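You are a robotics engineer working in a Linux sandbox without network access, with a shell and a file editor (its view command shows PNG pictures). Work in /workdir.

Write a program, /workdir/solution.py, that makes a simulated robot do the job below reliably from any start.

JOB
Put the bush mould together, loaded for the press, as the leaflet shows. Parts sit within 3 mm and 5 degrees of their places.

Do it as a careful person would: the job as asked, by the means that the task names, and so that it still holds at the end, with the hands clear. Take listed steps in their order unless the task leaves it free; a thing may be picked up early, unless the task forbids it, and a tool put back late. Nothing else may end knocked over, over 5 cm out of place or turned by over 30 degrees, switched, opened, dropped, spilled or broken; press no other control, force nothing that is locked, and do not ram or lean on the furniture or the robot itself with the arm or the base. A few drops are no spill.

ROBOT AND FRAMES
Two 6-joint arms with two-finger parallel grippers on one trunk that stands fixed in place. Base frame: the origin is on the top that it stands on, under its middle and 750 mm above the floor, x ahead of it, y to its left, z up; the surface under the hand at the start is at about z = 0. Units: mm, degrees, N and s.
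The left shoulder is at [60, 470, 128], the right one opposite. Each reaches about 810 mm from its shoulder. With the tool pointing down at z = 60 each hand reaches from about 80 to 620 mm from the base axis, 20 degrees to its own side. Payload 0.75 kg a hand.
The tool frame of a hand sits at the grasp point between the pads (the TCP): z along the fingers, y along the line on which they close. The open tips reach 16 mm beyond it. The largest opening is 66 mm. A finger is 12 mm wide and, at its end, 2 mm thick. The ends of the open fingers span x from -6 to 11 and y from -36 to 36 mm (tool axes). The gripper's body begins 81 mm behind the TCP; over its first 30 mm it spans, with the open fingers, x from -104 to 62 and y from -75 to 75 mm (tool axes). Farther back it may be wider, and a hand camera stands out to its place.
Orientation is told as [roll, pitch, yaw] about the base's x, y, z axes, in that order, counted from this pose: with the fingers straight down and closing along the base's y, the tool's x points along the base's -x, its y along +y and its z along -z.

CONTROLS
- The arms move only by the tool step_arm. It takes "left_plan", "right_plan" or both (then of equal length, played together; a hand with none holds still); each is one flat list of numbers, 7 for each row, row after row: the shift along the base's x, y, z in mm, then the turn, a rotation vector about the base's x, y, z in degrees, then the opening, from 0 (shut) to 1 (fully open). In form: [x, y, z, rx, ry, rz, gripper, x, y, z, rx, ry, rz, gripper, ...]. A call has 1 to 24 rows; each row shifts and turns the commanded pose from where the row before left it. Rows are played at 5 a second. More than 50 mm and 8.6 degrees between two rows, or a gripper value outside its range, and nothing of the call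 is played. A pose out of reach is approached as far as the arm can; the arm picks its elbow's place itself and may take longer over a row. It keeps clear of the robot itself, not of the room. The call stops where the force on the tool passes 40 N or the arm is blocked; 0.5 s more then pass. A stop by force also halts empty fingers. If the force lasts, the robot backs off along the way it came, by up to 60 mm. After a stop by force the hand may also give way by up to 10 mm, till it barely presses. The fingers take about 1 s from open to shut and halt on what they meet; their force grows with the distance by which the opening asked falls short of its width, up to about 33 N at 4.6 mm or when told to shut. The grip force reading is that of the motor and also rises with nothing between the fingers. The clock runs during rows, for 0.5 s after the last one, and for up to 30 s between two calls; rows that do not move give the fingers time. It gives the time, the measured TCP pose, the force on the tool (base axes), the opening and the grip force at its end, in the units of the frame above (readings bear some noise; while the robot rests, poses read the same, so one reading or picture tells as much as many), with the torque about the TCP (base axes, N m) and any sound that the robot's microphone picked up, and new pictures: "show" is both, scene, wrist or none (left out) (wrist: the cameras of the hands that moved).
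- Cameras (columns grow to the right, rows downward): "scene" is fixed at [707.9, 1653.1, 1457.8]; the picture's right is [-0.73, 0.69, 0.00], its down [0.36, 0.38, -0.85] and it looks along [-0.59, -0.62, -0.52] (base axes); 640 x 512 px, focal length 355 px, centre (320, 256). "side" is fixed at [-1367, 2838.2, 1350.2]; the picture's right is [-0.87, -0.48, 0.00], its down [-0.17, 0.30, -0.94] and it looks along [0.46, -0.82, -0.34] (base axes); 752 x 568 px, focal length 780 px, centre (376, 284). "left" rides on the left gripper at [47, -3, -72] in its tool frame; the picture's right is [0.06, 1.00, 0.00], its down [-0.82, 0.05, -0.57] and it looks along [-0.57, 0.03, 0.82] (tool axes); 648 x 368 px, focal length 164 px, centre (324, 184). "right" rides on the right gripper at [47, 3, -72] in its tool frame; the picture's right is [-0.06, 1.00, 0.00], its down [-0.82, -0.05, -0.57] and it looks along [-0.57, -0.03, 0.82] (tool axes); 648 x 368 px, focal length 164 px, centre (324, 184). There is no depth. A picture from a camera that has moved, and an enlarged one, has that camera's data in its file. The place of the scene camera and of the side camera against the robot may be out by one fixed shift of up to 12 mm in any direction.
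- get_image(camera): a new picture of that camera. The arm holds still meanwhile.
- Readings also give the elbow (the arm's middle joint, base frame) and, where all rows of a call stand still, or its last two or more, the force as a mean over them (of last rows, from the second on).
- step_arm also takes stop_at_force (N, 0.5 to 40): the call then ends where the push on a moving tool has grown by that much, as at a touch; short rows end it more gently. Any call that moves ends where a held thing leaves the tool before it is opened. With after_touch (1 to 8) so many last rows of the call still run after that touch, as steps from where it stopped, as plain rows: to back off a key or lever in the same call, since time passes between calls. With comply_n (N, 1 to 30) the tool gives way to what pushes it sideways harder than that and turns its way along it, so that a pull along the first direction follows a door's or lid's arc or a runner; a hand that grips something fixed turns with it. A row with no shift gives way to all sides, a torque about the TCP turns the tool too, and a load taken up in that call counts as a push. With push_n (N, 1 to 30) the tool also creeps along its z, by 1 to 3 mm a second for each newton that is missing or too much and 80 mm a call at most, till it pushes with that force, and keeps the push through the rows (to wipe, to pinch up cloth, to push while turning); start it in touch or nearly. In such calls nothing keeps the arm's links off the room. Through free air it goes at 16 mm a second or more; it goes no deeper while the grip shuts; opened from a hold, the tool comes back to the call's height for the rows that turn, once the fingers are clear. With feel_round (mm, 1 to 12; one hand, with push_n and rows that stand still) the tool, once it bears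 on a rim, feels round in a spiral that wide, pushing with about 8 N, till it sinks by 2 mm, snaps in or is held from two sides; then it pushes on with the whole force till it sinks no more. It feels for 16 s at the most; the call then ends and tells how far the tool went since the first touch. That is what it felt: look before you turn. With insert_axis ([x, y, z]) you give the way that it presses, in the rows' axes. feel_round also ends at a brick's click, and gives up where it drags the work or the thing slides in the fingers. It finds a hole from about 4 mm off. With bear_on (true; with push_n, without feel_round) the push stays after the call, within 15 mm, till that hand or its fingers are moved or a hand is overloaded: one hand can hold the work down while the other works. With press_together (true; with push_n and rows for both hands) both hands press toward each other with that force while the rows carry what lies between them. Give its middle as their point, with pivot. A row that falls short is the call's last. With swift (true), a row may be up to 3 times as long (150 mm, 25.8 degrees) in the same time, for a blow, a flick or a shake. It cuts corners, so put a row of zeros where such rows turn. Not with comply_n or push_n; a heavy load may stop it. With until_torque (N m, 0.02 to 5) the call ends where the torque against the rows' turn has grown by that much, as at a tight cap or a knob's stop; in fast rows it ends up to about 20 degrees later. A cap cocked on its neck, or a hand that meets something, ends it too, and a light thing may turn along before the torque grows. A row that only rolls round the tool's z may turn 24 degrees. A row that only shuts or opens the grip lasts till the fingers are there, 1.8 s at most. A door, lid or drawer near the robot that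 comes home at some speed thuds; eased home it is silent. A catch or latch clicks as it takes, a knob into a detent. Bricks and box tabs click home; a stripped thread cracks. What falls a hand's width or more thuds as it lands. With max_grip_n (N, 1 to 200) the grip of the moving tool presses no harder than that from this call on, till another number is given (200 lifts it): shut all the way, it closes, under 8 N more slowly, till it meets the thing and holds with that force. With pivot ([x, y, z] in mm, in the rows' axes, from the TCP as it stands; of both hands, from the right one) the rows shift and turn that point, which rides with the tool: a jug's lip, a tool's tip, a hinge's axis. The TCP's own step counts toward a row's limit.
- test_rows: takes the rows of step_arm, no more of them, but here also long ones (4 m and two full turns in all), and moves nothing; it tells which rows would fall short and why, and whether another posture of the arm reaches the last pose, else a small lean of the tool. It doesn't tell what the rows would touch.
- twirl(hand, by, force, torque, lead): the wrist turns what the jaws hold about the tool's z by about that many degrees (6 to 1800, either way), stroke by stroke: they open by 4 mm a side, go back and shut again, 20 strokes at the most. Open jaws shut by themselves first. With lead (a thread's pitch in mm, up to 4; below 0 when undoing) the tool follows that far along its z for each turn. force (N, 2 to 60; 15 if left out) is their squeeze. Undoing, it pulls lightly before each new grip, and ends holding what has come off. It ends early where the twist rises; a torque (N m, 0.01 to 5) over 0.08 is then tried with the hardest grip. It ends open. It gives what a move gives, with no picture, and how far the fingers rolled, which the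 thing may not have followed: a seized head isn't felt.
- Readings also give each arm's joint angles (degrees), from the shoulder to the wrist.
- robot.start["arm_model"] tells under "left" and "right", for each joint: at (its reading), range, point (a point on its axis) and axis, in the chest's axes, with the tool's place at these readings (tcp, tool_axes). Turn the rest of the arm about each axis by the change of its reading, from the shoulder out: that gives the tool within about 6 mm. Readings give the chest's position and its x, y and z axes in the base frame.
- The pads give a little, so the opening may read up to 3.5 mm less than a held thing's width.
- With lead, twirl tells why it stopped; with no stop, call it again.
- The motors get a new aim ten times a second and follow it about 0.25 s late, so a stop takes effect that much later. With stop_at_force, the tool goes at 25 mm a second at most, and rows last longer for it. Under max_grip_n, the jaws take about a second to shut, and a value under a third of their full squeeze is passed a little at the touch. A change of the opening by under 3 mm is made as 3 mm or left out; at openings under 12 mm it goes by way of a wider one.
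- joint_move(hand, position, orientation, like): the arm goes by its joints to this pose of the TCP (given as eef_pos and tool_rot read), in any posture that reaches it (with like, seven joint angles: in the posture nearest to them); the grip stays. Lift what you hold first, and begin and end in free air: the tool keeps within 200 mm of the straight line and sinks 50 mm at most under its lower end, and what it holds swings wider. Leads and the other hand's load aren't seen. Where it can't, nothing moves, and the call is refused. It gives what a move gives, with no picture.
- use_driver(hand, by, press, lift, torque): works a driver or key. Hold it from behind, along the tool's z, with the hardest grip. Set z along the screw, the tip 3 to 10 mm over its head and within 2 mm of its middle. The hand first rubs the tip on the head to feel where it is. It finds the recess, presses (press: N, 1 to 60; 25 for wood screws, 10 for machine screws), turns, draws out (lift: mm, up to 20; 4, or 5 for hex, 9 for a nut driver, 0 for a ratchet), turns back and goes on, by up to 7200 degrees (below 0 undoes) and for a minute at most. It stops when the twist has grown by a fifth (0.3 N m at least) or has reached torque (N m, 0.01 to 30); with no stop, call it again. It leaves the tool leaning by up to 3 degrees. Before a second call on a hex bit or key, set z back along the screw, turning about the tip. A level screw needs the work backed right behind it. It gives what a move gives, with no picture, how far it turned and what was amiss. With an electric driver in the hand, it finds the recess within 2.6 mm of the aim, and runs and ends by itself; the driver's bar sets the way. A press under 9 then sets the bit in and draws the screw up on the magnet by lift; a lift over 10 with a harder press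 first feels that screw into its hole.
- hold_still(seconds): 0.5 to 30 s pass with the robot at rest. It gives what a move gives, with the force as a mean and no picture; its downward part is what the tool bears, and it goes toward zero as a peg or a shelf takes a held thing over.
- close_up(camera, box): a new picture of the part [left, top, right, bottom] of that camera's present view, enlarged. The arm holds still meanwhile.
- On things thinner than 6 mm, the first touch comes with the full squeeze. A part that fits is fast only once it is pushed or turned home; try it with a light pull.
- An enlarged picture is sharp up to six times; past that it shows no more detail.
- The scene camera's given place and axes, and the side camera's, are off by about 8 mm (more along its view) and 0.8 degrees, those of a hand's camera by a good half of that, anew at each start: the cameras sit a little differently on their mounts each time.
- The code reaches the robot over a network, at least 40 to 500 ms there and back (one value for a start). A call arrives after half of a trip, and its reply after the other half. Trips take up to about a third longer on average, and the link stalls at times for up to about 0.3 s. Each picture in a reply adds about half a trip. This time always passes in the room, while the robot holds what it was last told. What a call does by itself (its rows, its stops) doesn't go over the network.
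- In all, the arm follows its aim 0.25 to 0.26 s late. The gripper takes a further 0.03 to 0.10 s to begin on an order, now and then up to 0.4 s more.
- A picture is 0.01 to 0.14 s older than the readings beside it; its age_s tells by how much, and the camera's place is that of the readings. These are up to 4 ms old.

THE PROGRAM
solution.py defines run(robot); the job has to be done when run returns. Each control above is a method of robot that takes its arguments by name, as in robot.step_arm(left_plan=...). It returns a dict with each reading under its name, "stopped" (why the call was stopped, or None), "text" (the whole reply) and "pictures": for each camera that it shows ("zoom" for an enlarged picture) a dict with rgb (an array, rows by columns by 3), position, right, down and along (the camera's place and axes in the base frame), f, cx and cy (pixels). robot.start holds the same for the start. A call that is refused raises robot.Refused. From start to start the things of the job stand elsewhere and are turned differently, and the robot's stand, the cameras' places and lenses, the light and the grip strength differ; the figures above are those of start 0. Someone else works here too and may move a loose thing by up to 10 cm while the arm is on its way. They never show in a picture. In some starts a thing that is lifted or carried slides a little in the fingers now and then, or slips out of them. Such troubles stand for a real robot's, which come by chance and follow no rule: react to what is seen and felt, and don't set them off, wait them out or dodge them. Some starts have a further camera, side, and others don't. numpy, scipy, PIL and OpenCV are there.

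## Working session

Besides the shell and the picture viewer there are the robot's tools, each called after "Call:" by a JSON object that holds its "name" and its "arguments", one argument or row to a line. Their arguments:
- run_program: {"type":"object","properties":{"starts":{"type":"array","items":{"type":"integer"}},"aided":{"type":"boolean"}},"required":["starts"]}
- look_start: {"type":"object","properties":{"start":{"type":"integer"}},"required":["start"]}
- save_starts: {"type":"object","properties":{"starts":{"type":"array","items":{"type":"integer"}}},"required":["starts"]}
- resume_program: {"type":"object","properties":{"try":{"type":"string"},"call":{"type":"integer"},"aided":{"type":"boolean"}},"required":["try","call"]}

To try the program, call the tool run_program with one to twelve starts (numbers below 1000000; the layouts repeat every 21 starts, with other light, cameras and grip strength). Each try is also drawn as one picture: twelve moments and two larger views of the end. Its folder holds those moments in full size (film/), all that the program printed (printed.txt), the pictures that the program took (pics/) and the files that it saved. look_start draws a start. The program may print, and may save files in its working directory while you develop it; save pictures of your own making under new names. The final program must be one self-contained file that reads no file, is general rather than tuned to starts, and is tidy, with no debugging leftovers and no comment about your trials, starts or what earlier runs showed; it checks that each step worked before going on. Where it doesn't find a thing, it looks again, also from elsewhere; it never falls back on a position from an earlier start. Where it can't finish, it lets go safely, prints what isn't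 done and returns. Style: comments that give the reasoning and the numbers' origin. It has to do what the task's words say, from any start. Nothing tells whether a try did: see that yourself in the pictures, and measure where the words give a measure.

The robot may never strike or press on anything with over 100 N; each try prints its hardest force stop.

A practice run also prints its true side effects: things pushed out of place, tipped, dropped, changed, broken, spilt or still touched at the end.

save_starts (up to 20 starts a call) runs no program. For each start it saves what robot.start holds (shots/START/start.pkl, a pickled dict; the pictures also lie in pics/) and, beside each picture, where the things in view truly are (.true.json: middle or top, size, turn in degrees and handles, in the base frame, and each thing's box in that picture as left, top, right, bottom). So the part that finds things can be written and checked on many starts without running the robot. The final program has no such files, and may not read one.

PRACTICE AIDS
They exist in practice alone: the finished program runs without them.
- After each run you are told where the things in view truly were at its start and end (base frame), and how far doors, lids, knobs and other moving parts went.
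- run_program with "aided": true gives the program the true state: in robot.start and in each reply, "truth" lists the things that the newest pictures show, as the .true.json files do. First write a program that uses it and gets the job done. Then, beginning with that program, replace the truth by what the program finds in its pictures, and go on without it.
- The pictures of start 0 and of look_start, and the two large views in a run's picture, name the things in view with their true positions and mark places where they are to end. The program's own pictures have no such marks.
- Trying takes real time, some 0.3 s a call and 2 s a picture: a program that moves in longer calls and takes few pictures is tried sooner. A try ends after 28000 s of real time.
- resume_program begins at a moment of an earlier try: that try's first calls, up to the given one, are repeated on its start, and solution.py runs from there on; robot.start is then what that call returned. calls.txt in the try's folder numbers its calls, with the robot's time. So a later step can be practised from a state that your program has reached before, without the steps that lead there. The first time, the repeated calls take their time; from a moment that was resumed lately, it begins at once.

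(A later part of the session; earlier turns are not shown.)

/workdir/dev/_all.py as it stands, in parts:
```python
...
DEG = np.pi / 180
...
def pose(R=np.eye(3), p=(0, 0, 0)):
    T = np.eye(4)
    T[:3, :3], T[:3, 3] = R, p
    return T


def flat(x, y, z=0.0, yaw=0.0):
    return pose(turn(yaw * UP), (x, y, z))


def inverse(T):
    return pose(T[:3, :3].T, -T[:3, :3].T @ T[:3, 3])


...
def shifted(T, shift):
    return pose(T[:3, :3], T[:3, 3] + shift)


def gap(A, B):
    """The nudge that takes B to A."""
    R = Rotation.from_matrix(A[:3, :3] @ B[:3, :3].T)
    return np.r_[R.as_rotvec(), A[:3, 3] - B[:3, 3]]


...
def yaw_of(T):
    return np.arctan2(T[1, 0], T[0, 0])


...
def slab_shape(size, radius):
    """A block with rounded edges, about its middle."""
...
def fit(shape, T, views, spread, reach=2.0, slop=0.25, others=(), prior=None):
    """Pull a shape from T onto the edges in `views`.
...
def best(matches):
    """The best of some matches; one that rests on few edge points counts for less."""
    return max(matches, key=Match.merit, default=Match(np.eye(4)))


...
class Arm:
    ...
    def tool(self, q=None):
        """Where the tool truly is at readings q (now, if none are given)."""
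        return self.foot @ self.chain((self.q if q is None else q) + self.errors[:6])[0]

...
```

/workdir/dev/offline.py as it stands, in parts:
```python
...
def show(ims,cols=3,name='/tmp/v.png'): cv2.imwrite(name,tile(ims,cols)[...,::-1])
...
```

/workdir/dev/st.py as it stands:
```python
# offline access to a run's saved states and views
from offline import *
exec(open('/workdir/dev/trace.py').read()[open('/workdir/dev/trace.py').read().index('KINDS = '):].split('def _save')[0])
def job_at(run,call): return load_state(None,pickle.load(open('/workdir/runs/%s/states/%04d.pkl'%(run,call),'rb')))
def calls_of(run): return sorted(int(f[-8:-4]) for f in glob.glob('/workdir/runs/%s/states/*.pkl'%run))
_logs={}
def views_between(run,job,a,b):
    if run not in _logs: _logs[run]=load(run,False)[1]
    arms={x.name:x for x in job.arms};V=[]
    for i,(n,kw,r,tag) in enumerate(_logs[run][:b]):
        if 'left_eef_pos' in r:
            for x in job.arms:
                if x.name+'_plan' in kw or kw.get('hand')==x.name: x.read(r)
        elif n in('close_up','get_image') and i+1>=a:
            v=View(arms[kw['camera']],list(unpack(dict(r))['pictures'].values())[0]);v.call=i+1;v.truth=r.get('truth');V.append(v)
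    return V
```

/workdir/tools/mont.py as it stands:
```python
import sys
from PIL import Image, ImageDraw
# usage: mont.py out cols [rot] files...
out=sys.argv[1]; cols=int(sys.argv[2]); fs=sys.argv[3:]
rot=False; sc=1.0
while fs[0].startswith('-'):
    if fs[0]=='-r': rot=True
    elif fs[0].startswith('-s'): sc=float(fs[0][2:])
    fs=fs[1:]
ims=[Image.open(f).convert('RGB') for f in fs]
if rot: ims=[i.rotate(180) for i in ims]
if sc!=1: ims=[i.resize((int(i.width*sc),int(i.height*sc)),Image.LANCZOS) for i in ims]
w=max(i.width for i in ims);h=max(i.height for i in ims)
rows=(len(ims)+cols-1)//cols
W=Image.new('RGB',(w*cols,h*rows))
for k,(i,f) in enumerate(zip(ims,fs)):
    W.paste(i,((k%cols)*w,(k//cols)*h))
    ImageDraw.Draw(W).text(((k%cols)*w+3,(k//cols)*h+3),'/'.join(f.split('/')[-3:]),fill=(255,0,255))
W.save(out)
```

View /tmp/v.png

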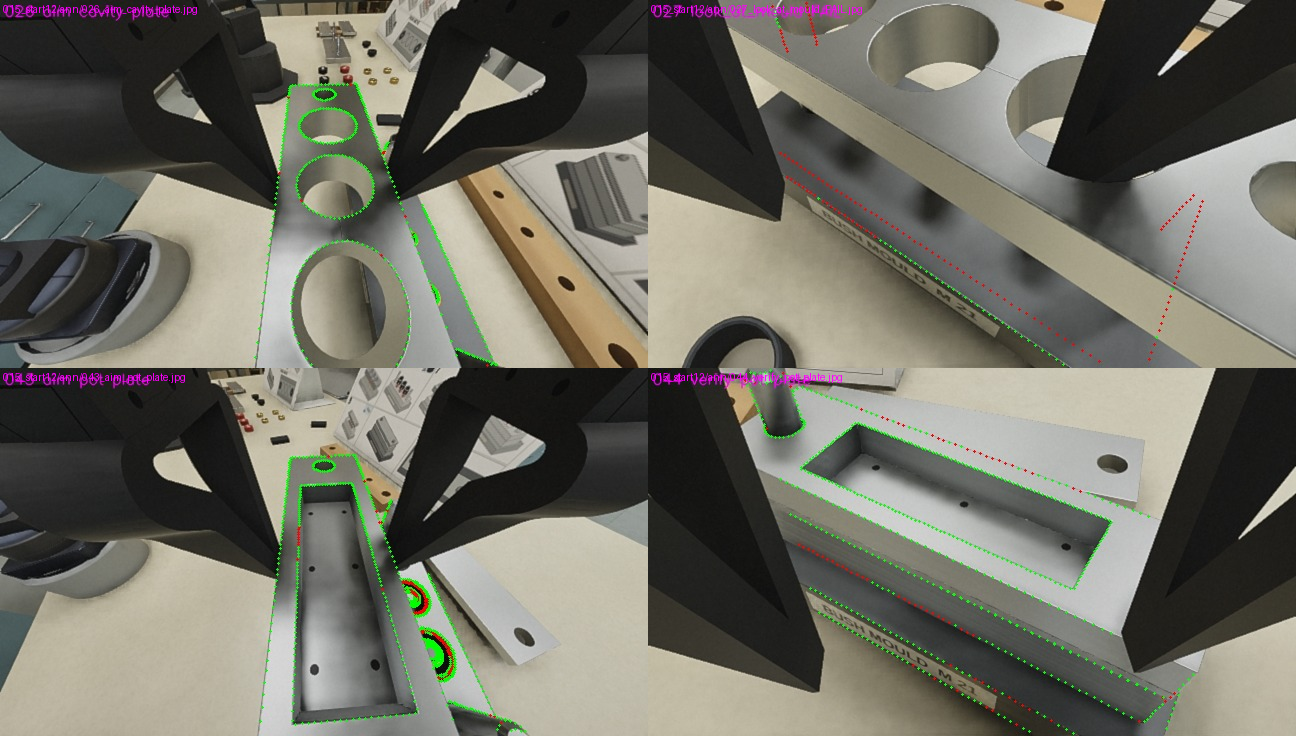

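```bash
cd /workdir && grep -n -B14 -A22 "aim: base.*#62" runs/015_start12/printed.txt | cut -c1-200; grep -n -B14 -A22 "aim: base.*#82" runs/015_start12/printed.txt | cut -c1-200; python3 tools/mont.py /tmp/v.png 2 runs/015_start12/ann/061* runs/015_start12/ann/062* runs/015_start12/ann/063* runs/015_start12/ann/082* runs/015_start12/ann/083* runs/015_start12/ann/084*
```

```text
426-[ 644 1309s]   ! fill the rubber charge can't reach its place as it sits in the hand 
427-Trying again: the rubber charge can't reach its place as it sits in the hand.
428-[ 646 1314s]   in hand [-0.3 -2.6  0.2] deg [-0.8 -0.1  1.9] mm
429-[ 648 1318s]     step off 0.87 z 24.1 [ 0. -0. -0.] deg [0.3 0.8 0.4] mm F [0.8 0.2 2.5] 
430-[ 649 1319s]     step off 0.07 z 20.6 [ 0. -0.  0.] deg [-0.  -0.1 -0. ] mm F [-0.7  1.2  1.7] 
431-[ 650 1320s]     step off 0.45 z 17.8 [ 0.1 -0.1  0. ] deg [0.2 0.4 1.6] mm F [-0.1 -1.4  6.7] 
432-[ 653 1324s]   stood #60 merits 0.68/70
433-[ 653 1324s] PLAN rubber charge 27.0 right from [180.   0.] ease 21.2/21.1 lean 0 
434-[ 655 1327s]   look [ 0.1 -0.  -0.5] deg [-0.7 -0.4  0.6] mm #61 merits 0.81/94
435-[ 657 1329s]     step off 0.76 z 34.3 [-0.  -0.  -0.2] deg [ 0.7 -0.2 -0.4] mm F [0.1 1.1 2.9] 
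436-[ 658 1330s]     step off 0.29 z 30.9 [ 0.1 -0.   0.1] deg [ 0.1  0.3 -0.8] mm F [0.1 0.6 2. ] 
437-[ 660 1331s]     step off 1.11 z 21.2 [ 0.1 -0.1  0.1] deg [-0.6 -1.   0.6] mm F [0.3 1.  1.9] 
438-[ 661 1333s]   picked: opening 27.4 off [-0.   0.3  0.1] deg [-0.8  0.   0. ] mm
439-[ 663 1339s]   in hand [-0.3 -2.7 -0.2] deg [-0.6 -0.1  1.5] mm
440:[ 663 1339s]   aim: base [-0.6 -1.6 -0. ] deg [ 0.8  0.3 -0.1] mm #62 merits 0.63/72 0.76/142 0.72/90 [ 40.  -2. 117.  -3.  65. -30.]
441-[ 665 1343s]     step off 1.41 z 93.7 [-0.4 -0.1  0.2] deg [ 1.2  0.8 -1. ] mm F [0.6 0.2 2.6] 
442-[ 666 1344s]     step off 1.41 z 91.6 [-0.1  0.2 -0.2] deg [-0.9  1.1 -0.2] mm F [0.7 0.9 1.1] 
443-[ 667 1345s]     step off 0.19 z 91.3 [-0.5 -0.1 -0. ] deg [ 0.  -0.  -0.5] mm F [-1.  -0.9  0.9] 
444-[ 668 1347s]     step off 1.05 z 88.2 [-0.4 -0.2  0.1] deg [0.7 0.9 1.4] mm F [ 2.1 -0.2  2.4] (0,)
445-[ 669 1348s]     step off 2.89 z 87.8 [-1.   0.5  0.1] deg [-1.8 -1.7 -0.6] mm F [-1.8 -0.2 -0.1] 
446-[ 670 1349s]     step off 1.23 z 87.7 [-0.7  0.2 -0.1] deg [-0.7 -0.6 -0.4] mm F [-0.6 -0.5  2. ] 
447-[ 671 1351s]     step off 0.83 z 85.6 [-0.5 -0.  -0. ] deg [-0.6 -0.4  0.4] mm F [1.3 1.7 0.3] (np.int64(0),)
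448-[ 671 1351s]   enter: True
449-[ 671 1351s]   lower: True [-0.5 -0.  -0. ] deg [-1.  -0.2 -0.5] mm F [1.3 1.7 0.3]
450-[ 676 1360s]   SITS rubber charge [ 6.  -2.5 -2.3] deg [-0.1  4.   2.8] mm home 0.35 raised 0.47
451-[ 676 1360s]        #63 merits 0.72/281 0.76/214 0.47/75
452-[ 678 1364s]   SITS rubber charge [ 0.1  0.2 -0. ] deg [ 1.4 -1.  -0.8] mm home 0.55 raised 0.57
453-[ 678 1364s]        #64 merits 0.74/228 0.71/186 0.55/60
454-[ 678 1364s] PLAN rubber charge -27.0 left from [514. 329.] ease 20.1/21.2 lean 0 RELAY
455-[ 681 1372s]   look [-0.  -0.   0.1] deg [ 0.  -0.8  1.1] mm #65 merits 0.82/98
456-[ 683 1374s]     step off 1.27 z 35.1 [ 0.5  0.1 -0.2] deg [-0.8 -1.1  0.7] mm F [1.8 0.  2.2] 
457-[ 684 1375s]     step off 0.53 z 30.6 [ 0.9 -0.5  0.2] deg [-0.   0.3 -0.8] mm F [ 1.  -0.4  2.7] 
458-[ 686 1377s]     step off 1.66 z 19.1 [0.2 0.7 0.3] deg [-0.8  1.3 -1.1] mm F [-3.3  1.1  1.4] 
459-[ 687 1378s]     step off 1.26 z 18.5 [-0.2  0.1 -0.3] deg [ 1.3 -0.  -1.7] mm F [ 2.  -1.2  1.5] 
460-[ 688 1380s]   picked: opening 27.4 off [-0.6 -0.1 -0.2] deg [ 0.4  0.  -1.7] mm
461-[ 691 1390s]   in hand [ 0.4 -2.9  0.3] deg [-0.5  0.1  1.6] mm
462-[ 693 1394s]     step off 0.54 z 24.9 [-0.2 -0.1  0. ] deg [-0.4 -0.3 -0.8] mm F [ 1.4 -1.   2.4] 
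568-[ 820 1585s]   ! fill the rubber charge can't reach its place as it sits in the hand 
569-Trying again: the rubber charge can't reach its place as it sits in the hand.
570-[ 822 1592s]   in hand [-0.3 -2.7 -0.3] deg [-0.6 -0.2  1.8] mm
571-[ 824 1595s]     step off 1.47 z 24.3 [ 0.1 -0.1  0. ] deg [-0.7  1.3 -2.2] mm F [1.5 1.9 1.8] 
572-[ 825 1597s]     step off 0.99 z 21.8 [-0.2 -0.5  0. ] deg [ 0.3 -0.8 -1.7] mm F [1.3 2.7 0.9] 
573-[ 826 1598s]     step off 1.21 z 20.7 [ 0.2 -0.4  0.2] deg [0.4 1.1 1.6] mm F [-1.2 -6.9  2.3] 
574-[ 829 1602s]   stood #80 merits 0.67/71
575-[ 829 1602s] PLAN rubber charge -27.0 right from [180.   1.] ease 21.2/21.1 lean 0 
576-[ 831 1605s]   look [ 0.1 -0.  -0.2] deg [-0.7 -0.6  0.9] mm #81 merits 0.81/94
577-[ 833 1608s]     step off 0.41 z 35.1 [-0.1  0.1 -0.2] deg [ 0.4 -0.1  0.1] mm F [-1.   1.   2.1] 
578-[ 834 1609s]     step off 1.39 z 31.7 [-0.1  0.1  0.1] deg [ 0.2 -1.4 -0.2] mm F [0.7 0.5 2. ] 
579-[ 836 1611s]     step off 0.55 z 21.6 [0.  0.1 0.2] deg [0.1 0.5 0.8] mm F [0.2 0.4 2.4] 
580-[ 837 1612s]   picked: opening 27.4 off [-0.1  0.2  0.1] deg [0.7 0.  0.4] mm
581-[ 839 1620s]   in hand [-0.5 -3.1 -0.4] deg [-0.5 -0.1  1.7] mm
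582:[ 839 1620s]   aim: base [ 1.1 -1.9  0.1] deg [ 0.6  0.5 -0.6] mm #82 merits 0.64/69 0.65/180 0.70/88 [ 44.   8. 106.  -3.  67. -26.]
583-[ 841 1624s]     step off 0.63 z 95.8 [-0.2  0.1  0.1] deg [0.5 0.5 0.1] mm F [0.9 1.3 1.9] 
584-[ 842 1626s]     step off 0.67 z 92.4 [-0.2  0.2  0.1] deg [-0.6 -0.2 -0.3] mm F [0.5 0.4 1.9] 
585-[ 843 1627s]     step off 0.23 z 91.1 [ 0.  -0.   0.1] deg [-0.2  0.1 -1.6] mm F [0.7 1.1 2.5] 
586-[ 844 1629s]     step off 0.66 z 89.1 [ 0.1 -0.1 -0. ] deg [-0.7 -0.2  1.4] mm F [1.  0.4 2.3] (0,)
587-[ 845 1630s]     step off 0.40 z 88.8 [ 0.2 -0.2 -0. ] deg [-0.5 -0.   2.1] mm F [-0.5  0.7  2.2] (np.int64(0),)
588-[ 846 1633s]     step off 1.55 z 83.5 [-0.5 -0.  -0.1] deg [-0.7 -1.2 -2.8] mm F [-0.8 -1.4  0.3] (np.int64(4),)
589-[ 846 1633s]   enter: True
590-[ 846 1633s]   lower: True [-0.5 -0.  -0.1] deg [-1.2 -1.4 -3.2] mm F [-0.8 -1.4  0.3]
591-[ 851 1662s]   SITS rubber charge [-3.6  0.5  0.5] deg [ 4.7 -4.1 11.7] mm home 0.20 raised 0.64
592-[ 851 1662s]        #83 merits 0.70/302 0.79/209 0.64/98
593-[ 853 1665s]   SITS rubber charge [-0.   0.1 -0.4] deg [ 3.  -1.2 -0.1] mm home 0.58 raised 0.63
594-[ 853 1665s]        #84 merits 0.73/251 0.75/199 0.58/45
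595-[ 853 1665s]   ! verify the rubber charge sits 3.2 mm and 0.4 degrees off its place 
596-[ 853 1665s]   ! fill the rubber charge sits 3.2 mm and 0.4 degrees off its place 
597-Stopping, as the rubber charge sits 3.2 mm and 0.4 degrees off its place. Not in the mould: rubber charge, plunger plate.
598-[ 856 1670s] end
```

View /tmp/v.png

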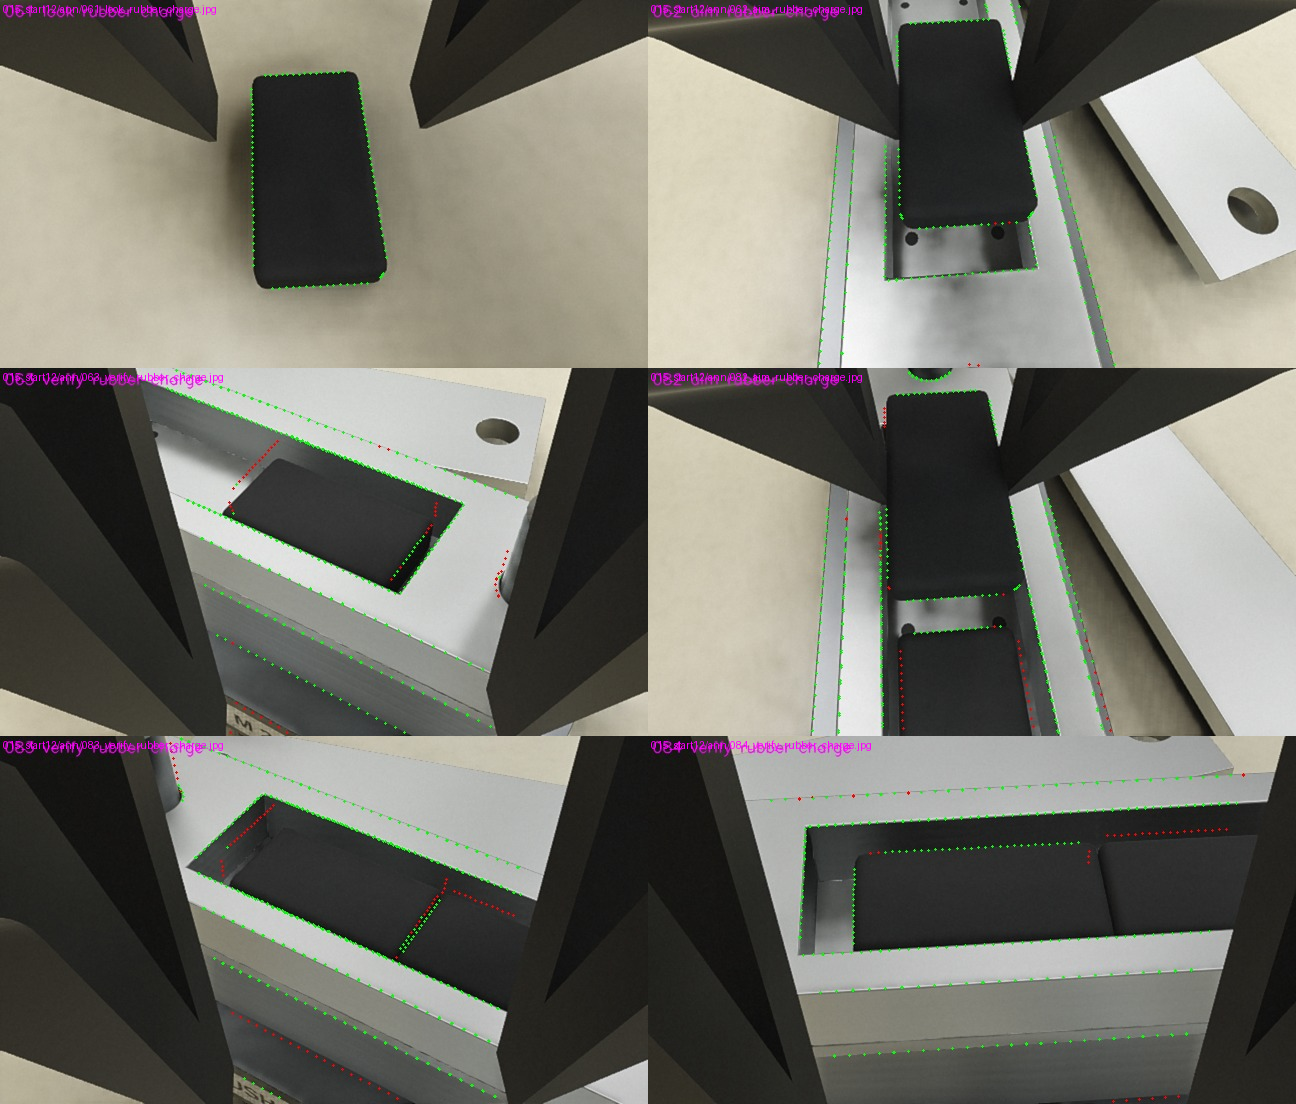

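```bash
cd /workdir/dev && cat > an25.py <<'EOF'
from st import *
run='015_start12'
print(calls_of(run))
j=job_at(run,644)
V=views_between(run,j,644,856)
print('base',j.base[:3,3],yaw_of(j.base)/DEG)
for v in V:
    if v.call in (655,663,676,678,831,839,851,853):
        print(v.call,'tool',v.tool[:3,3],'f',v.f)
        for t in v.truth or []:
            if t['name'] in('rubber charge','mould base','pot plate'): print('    ',{k:t[k] for k in t if k not in('box',)})
EOF
python3 an25.py
```

```text
[41, 89, 115, 139, 167, 191, 223, 254, 256, 309, 336, 364, 388, 432, 478, 508, 537, 554, 571, 588, 606, 624, 644, 678, 708, 728, 745, 765, 784, 801, 820]
base [ 322.8 -244.5   12. ] -114.37249875379575
655 tool [181.41   2.66  51.49] f 485.3
     {'name': 'mould base', 'centre': [322.0, -245.0, 12.0], 'size': [220.0, 90.0, 24.0], 'yaw': -114.0, 'tilt': 0, 'foot_top_z': [0.0, 24.0]}
     {'name': 'pot plate', 'centre': [321.0, -246.0, 58.0], 'size': [204.0, 56.0, 20.0], 'yaw': 66.0, 'tilt': 0, 'foot_top_z': [48.0, 68.0]}
     {'name': 'rubber charge', 'centre': [178.0, -2.0, 6.0], 'size': [52.0, 29.0, 12.0], 'yaw': 60.0, 'tilt': 0, 'foot_top_z': [0.0, 12.0]}
     {'name': 'rubber charge', 'centre': [511.0, 328.0, 6.0], 'size': [52.0, 29.0, 12.0], 'yaw': 150.0, 'tilt': 0, 'foot_top_z': [0.0, 12.0]}
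663 tool [ 313.   -267.05  103.79] f 393.3
     {'name': 'mould base', 'centre': [322.0, -245.0, 12.0], 'size': [220.0, 90.0, 24.0], 'yaw': -114.0, 'tilt': 0, 'foot_top_z': [0.0, 24.0]}
     {'name': 'pot plate', 'centre': [321.0, -246.0, 58.0], 'size': [204.0, 56.0, 20.0], 'yaw': 66.0, 'tilt': 0, 'foot_top_z': [48.0, 68.0]}
     {'name': 'rubber charge', 'centre': [311.0, -270.0, 88.0], 'size': [52.0, 29.0, 12.0], 'yaw': 65.0, 'tilt': 0, 'foot_top_z': [82.0, 94.0]}
     {'name': 'rubber charge', 'centre': [511.0, 328.0, 6.0], 'size': [52.0, 29.0, 12.0], 'yaw': 150.0, 'tilt': 0, 'foot_top_z': [0.0, 12.0]}
676 tool [ 228.72 -284.45  119.43] f 658.1
     {'name': 'mould base', 'centre': [322.0, -245.0, 12.0], 'size': [220.0, 90.0, 24.0], 'yaw': -114.0, 'tilt': 0, 'foot_top_z': [0.0, 24.0]}
     {'name': 'pot plate', 'centre': [321.0, -246.0, 58.0], 'size': [204.0, 56.0, 20.0], 'yaw': 66.0, 'tilt': 0, 'foot_top_z': [48.0, 68.0]}
     {'name': 'rubber charge', 'centre': [309.0, -271.0, 58.0], 'size': [52.0, 29.0, 12.0], 'yaw': 66.0, 'tilt': 0, 'foot_top_z': [52.0, 64.0]}
     {'name': 'rubber charge', 'centre': [511.0, 328.0, 6.0], 'size': [52.0, 29.0, 12.0], 'yaw': 150.0, 'tilt': 0, 'foot_top_z': [0.0, 12.0]}
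678 tool [ 235.22 -234.54  121.65] f 884.9
     {'name': 'mould base', 'centre': [322.0, -245.0, 12.0], 'size': [220.0, 90.0, 24.0], 'yaw': -114.0, 'tilt': 0, 'foot_top_z': [0.0, 24.0]}
     {'name': 'pot plate', 'centre': [321.0, -246.0, 58.0], 'size': [204.0, 56.0, 20.0], 'yaw': 66.0, 'tilt': 0, 'foot_top_z': [48.0, 68.0]}
     {'name': 'rubber charge', 'centre': [309.0, -271.0, 58.0], 'size': [52.0, 29.0, 12.0], 'yaw': 66.0, 'tilt': 0, 'foot_top_z': [52.0, 64.0]}
     {'name': 'rubber charge', 'centre': [511.0, 328.0, 6.0], 'size': [52.0, 29.0, 12.0], 'yaw': 150.0, 'tilt': 0, 'foot_top_z': [0.0, 12.0]}
831 tool [183.81   5.17  54.7 ] f 481.6
     {'name': 'mould base', 'centre': [322.0, -245.0, 12.0], 'size': [220.0, 90.0, 24.0], 'yaw': -114.0, 'tilt': 0, 'foot_top_z': [0.0, 24.0]}
     {'name': 'pot plate', 'centre': [321.0, -246.0, 58.0], 'size': [204.0, 56.0, 20.0], 'yaw': 66.0, 'tilt': 0, 'foot_top_z': [48.0, 68.0]}
     {'name': 'rubber charge', 'centre': [309.0, -271.0, 58.0], 'size': [52.0, 29.0, 12.0], 'yaw': 66.0, 'tilt': 0, 'foot_top_z': [52.0, 64.0]}
     {'name': 'rubber charge', 'centre': [178.0, -2.0, 6.0], 'size': [52.0, 29.0, 12.0], 'yaw': 60.0, 'tilt': 0, 'foot_top_z': [0.0, 12.0]}
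839 tool [ 333.75 -215.85   99.9 ] f 389.6
     {'name': 'mould base', 'centre': [322.0, -245.0, 12.0], 'size': [220.0, 90.0, 24.0], 'yaw': -114.0, 'tilt': 0, 'foot_top_z': [0.0, 24.0]}
     {'name': 'pot plate', 'centre': [321.0, -246.0, 58.0], 'size': [204.0, 56.0, 20.0], 'yaw': 66.0, 'tilt': 0, 'foot_top_z': [48.0, 68.0]}
     {'name': 'rubber charge', 'centre': [309.0, -271.0, 58.0], 'size': [52.0, 29.0, 12.0], 'yaw': 66.0, 'tilt': 0, 'foot_top_z': [52.0, 64.0]}
     {'name': 'rubber charge', 'centre': [331.0, -220.0, 84.0], 'size': [52.0, 29.0, 12.0], 'yaw': 65.0, 'tilt': 0, 'foot_top_z': [78.0, 90.0]}
851 tool [ 250.47 -236.97  121.67] f 666.4
     {'name': 'mould base', 'centre': [322.0, -245.0, 12.0], 'size': [220.0, 90.0, 24.0], 'yaw': -114.0, 'tilt': 0, 'foot_top_z': [0.0, 24.0]}
     {'name': 'pot plate', 'centre': [320.0, -245.0, 58.0], 'size': [204.0, 56.0, 20.0], 'yaw': 66.0, 'tilt': 0, 'foot_top_z': [48.0, 68.0]}
     {'name': 'rubber charge', 'centre': [308.0, -271.0, 58.0], 'size': [52.0, 29.0, 12.0], 'yaw': 65.0, 'tilt': 0, 'foot_top_z': [52.0, 64.0]}
     {'name': 'rubber charge', 'centre': [330.0, -224.0, 58.0], 'size': [52.0, 29.0, 12.0], 'yaw': 65.0, 'tilt': 0, 'foot_top_z': [52.0, 64.0]}
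853 tool [ 256.97 -185.97  120.57] f 875.7
     {'name': 'mould base', 'centre': [322.0, -245.0, 12.0], 'size': [220.0, 90.0, 24.0], 'yaw': -114.0, 'tilt': 0, 'foot_top_z': [0.0, 24.0]}
     {'name': 'pot plate', 'centre': [320.0, -245.0, 58.0], 'size': [204.0, 56.0, 20.0], 'yaw': 66.0, 'tilt': 0, 'foot_top_z': [48.0, 68.0]}
     {'name': 'rubber charge', 'centre': [308.0, -271.0, 58.0], 'size': [52.0, 29.0, 12.0], 'yaw': 65.0, 'tilt': 0, 'foot_top_z': [52.0, 64.0]}
     {'name': 'rubber charge', 'centre': [330.0, -224.0, 58.0], 'size': [52.0, 29.0, 12.0], 'yaw': 65.0, 'tilt': 0, 'foot_top_z': [52.0, 64.0]}
```

```bash
cd /workdir/dev && cat > an26.py <<'EOF'
from st import *
run='015_start12'
j=job_at(run,644)
V={v.call:v for v in views_between(run,j,508,856)}
looks=[v for v in V.values() if 440<v.f<520 and abs(v.tool[2,3]-53)<5 and np.hypot(v.tool[0,3]-180,v.tool[1,3])<10]
hands=[v for v in V.values() if 26<v.opening<29]
print(len(looks),len(hands))
for size,r in (((52,29,12),3),((52,29,12),2),((52,29,12),1.5),((52,29,12),1),((52,29,12),.5),((52.5,29,12),2),((52,29.4,12),2),((52,28.6,12),2)):
    sh=slab_shape(size,r);L=[];H=[]
    for v in looks:
        T=flat(180,0,6,60*DEG);m=best(fit(sh,shifted(T,(x,y,0)),[v],np.r_[2*DEG,2*DEG,10*DEG,10,10,4],2.5,.2) for x in(-2,2) for y in(-2,2))
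        L.append(np.r_[gap(inverse(v.tool)@m.T,pose(np.diag([-1,1,-1.]) if (inverse(v.tool)@m.T)[0,0]<0 else np.diag([1,-1,-1.])))[:3]/DEG,m.T[2,3],m.score])
    for v in hands:
        T0=pose(np.diag([-1,1,-1.]),(2.9,0,15));m=fit(sh,v.tool@T0,[v],np.r_[[3*DEG]*3,3,3,3],2,.2)
        g=gap(inverse(v.tool)@m.T,T0);H.append(np.r_[g[:3]/DEG,g[3:],m.score])
    print(size,r,'look',np.mean(L,0),'hand',np.mean(H,0),np.std(H,0))
EOF
python3 an26.py
```

```text
15 18
(52, 29, 12) 3 look [-0.07 -0.11  1.77  7.07  0.93] hand [-0.63 -2.44 -0.22 -0.88 -0.13 -1.08  0.85] [0.7  0.3  0.2  0.75 0.1  1.14 0.02]
(52, 29, 12) 2 look [-0.12  0.29  1.95  5.83  0.92] hand [-0.45 -1.96 -0.17 -1.29 -0.09 -0.18  0.84] [0.7  1.26 0.27 0.76 0.24 1.13 0.03]
(52, 29, 12) 1.5 look [-0.16  0.51  2.02  5.35  0.91] hand [-0.34 -1.88 -0.17 -1.53 -0.1   0.37  0.82] [0.66 1.28 0.27 0.77 0.25 1.13 0.03]
(52, 29, 12) 1 look [-0.17  0.77  1.91  4.66  0.88] hand [-0.14 -1.6  -0.13 -1.74 -0.09  0.82  0.79] [0.56 1.51 0.32 0.82 0.29 1.04 0.03]
(52, 29, 12) 0.5 look [-0.24  1.06  2.03  4.25  0.84] hand [-0.27 -1.52 -0.14 -2.   -0.11  1.41  0.74] [0.55 1.33 0.3  0.79 0.26 1.08 0.03]
(52.5, 29, 12) 2 look [0.17 1.19 2.   5.47 0.91] hand [-0.25 -1.14 -0.07 -1.58 -0.13  0.12  0.89] [0.6  1.22 0.26 0.76 0.24 1.14 0.04]
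(52, 29.4, 12) 2 look [-0.61 -1.    1.85  4.96  0.87] hand [-0.79 -2.9  -0.6  -1.35  0.04  0.12  0.83] [0.95 1.54 0.69 0.83 0.24 1.01 0.03]
(52, 28.6, 12) 2 look [0.3  1.67 2.01 6.81 0.89] hand [-0.18 -1.   -0.07 -1.13 -0.11 -0.71  0.93] [0.52 0.3  0.13 0.75 0.09 1.14 0.02]
```

```bash
cd /workdir/dev && cat > an26.py <<'EOF'
from st import *
run='015_start12'
j=job_at(run,644)
V={v.call:v for v in views_between(run,j,508,856)}
looks=[v for v in V.values() if 440<v.f<520 and abs(v.tool[2,3]-53)<5 and np.hypot(v.tool[0,3]-180,v.tool[1,3])<10][::3]
hands=[v for v in V.values() if 26<v.opening<29][::3]
for size,r in [((52,w,12),r) for r in (1.5,2,2.5) for w in (29,28.6,28.2,27.8)]:
    sh=slab_shape(size,r);L=[];H=[]
    for v in looks:
        T=flat(180,0,6,60*DEG);m=best(fit(sh,shifted(T,(x,y,0)),[v],np.r_[2*DEG,2*DEG,10*DEG,10,10,4],2.5,.2) for x in(-2,2) for y in(-2,2))
        L.append(np.r_[gap(inverse(v.tool)@m.T,pose(np.diag([-1,1,-1.]) if (inverse(v.tool)@m.T)[0,0]<0 else np.diag([1,-1,-1.])))[:3]/DEG,m.T[2,3],m.score])
    for v in hands:
        T0=pose(np.diag([-1,1,-1.]),(2.9,0,15));m=fit(sh,v.tool@T0,[v],np.r_[[3*DEG]*3,3,3,3],2,.2)
        g=gap(inverse(v.tool)@m.T,T0);H.append(np.r_[g[:3]/DEG,g[3:],m.score])
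    print(size,r,'look',np.mean(L,0),'hand',np.mean(H,0),np.std(H,0))
v=hands[1];im=v.rgb.astype(float);im=(255*(im/255)**.45).astype(np.uint8)
v2=looks[0];im2=(255*(v2.rgb/255)**.45).astype(np.uint8)
show([cv2.resize(x[::-1,::-1],None,fx=2,fy=2,interpolation=cv2.INTER_CUBIC) for x in(im,im2)],1)
EOF
python3 an26.py
```

```text
(52, 29, 12) 1.5 look [0.02 0.39 5.44 5.81 0.8 ] hand [-0.33 -2.18 -0.14 -1.53 -0.08  0.76  0.83] [0.56 0.23 0.27 0.7  0.17 0.69 0.01]
(52, 28.6, 12) 1.5 look [0.37 1.58 5.47 6.46 0.76] hand [-0.16 -0.93 -0.08 -1.33 -0.06  0.05  0.93] [0.29 0.22 0.12 0.69 0.14 0.69 0.01]
(52, 28.2, 12) 1.5 look [0.72 2.97 4.87 7.28 0.69] hand [-0.02  0.38 -0.02 -1.08 -0.05 -0.75  0.9 ] [0.29 0.21 0.09 0.68 0.09 0.69 0.  ]
(52, 27.8, 12) 1.5 look [0.9  4.16 5.81 8.17 0.61] hand [ 0.1   1.8   0.01 -0.78 -0.01 -1.67  0.85] [0.53 0.2  0.14 0.68 0.02 0.7  0.01]
(52, 29, 12) 2 look [-0.06  0.25  5.28  6.08  0.81] hand [-0.38 -2.25 -0.14 -1.29 -0.08  0.2   0.85] [0.69 0.23 0.28 0.7  0.15 0.69 0.01]
(52, 28.6, 12) 2 look [0.33 1.43 5.34 7.07 0.79] hand [-0.22 -1.   -0.08 -1.08 -0.06 -0.51  0.94] [0.37 0.22 0.13 0.69 0.12 0.69 0.01]
(52, 28.2, 12) 2 look [0.71 2.77 5.03 8.38 0.71] hand [-0.07  0.3  -0.03 -0.82 -0.04 -1.31  0.91] [0.24 0.2  0.09 0.68 0.07 0.69 0.  ]
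(52, 27.8, 12) 2 look [0.75 4.18 5.53 9.15 0.63] hand [ 0.08  1.7   0.02 -0.53 -0.01 -2.23  0.86] [0.48 0.2  0.14 0.67 0.02 0.71 0.02]
(52, 29, 12) 2.5 look [-0.01  0.08  5.35  6.61  0.81] hand [-0.43 -2.36 -0.14 -1.05 -0.08 -0.35  0.86] [0.76 0.23 0.26 0.69 0.15 0.69 0.01]
(52, 28.6, 12) 2.5 look [0.31 1.23 5.21 7.47 0.8 ] hand [-0.27 -1.09 -0.09 -0.84 -0.05 -1.04  0.94] [0.42 0.22 0.13 0.68 0.11 0.68 0.01]
(52, 28.2, 12) 2.5 look [0.58 2.65 5.13 8.51 0.72] hand [-0.09  0.21 -0.03 -0.58 -0.03 -1.85  0.91] [0.22 0.19 0.08 0.68 0.05 0.69 0.01]
(52, 27.8, 12) 2.5 look [0.77 4.05 5.08 9.4  0.64] hand [ 0.06  1.62  0.02 -0.29 -0.   -2.76  0.86] [0.42 0.18 0.14 0.67 0.03 0.71 0.02]
```

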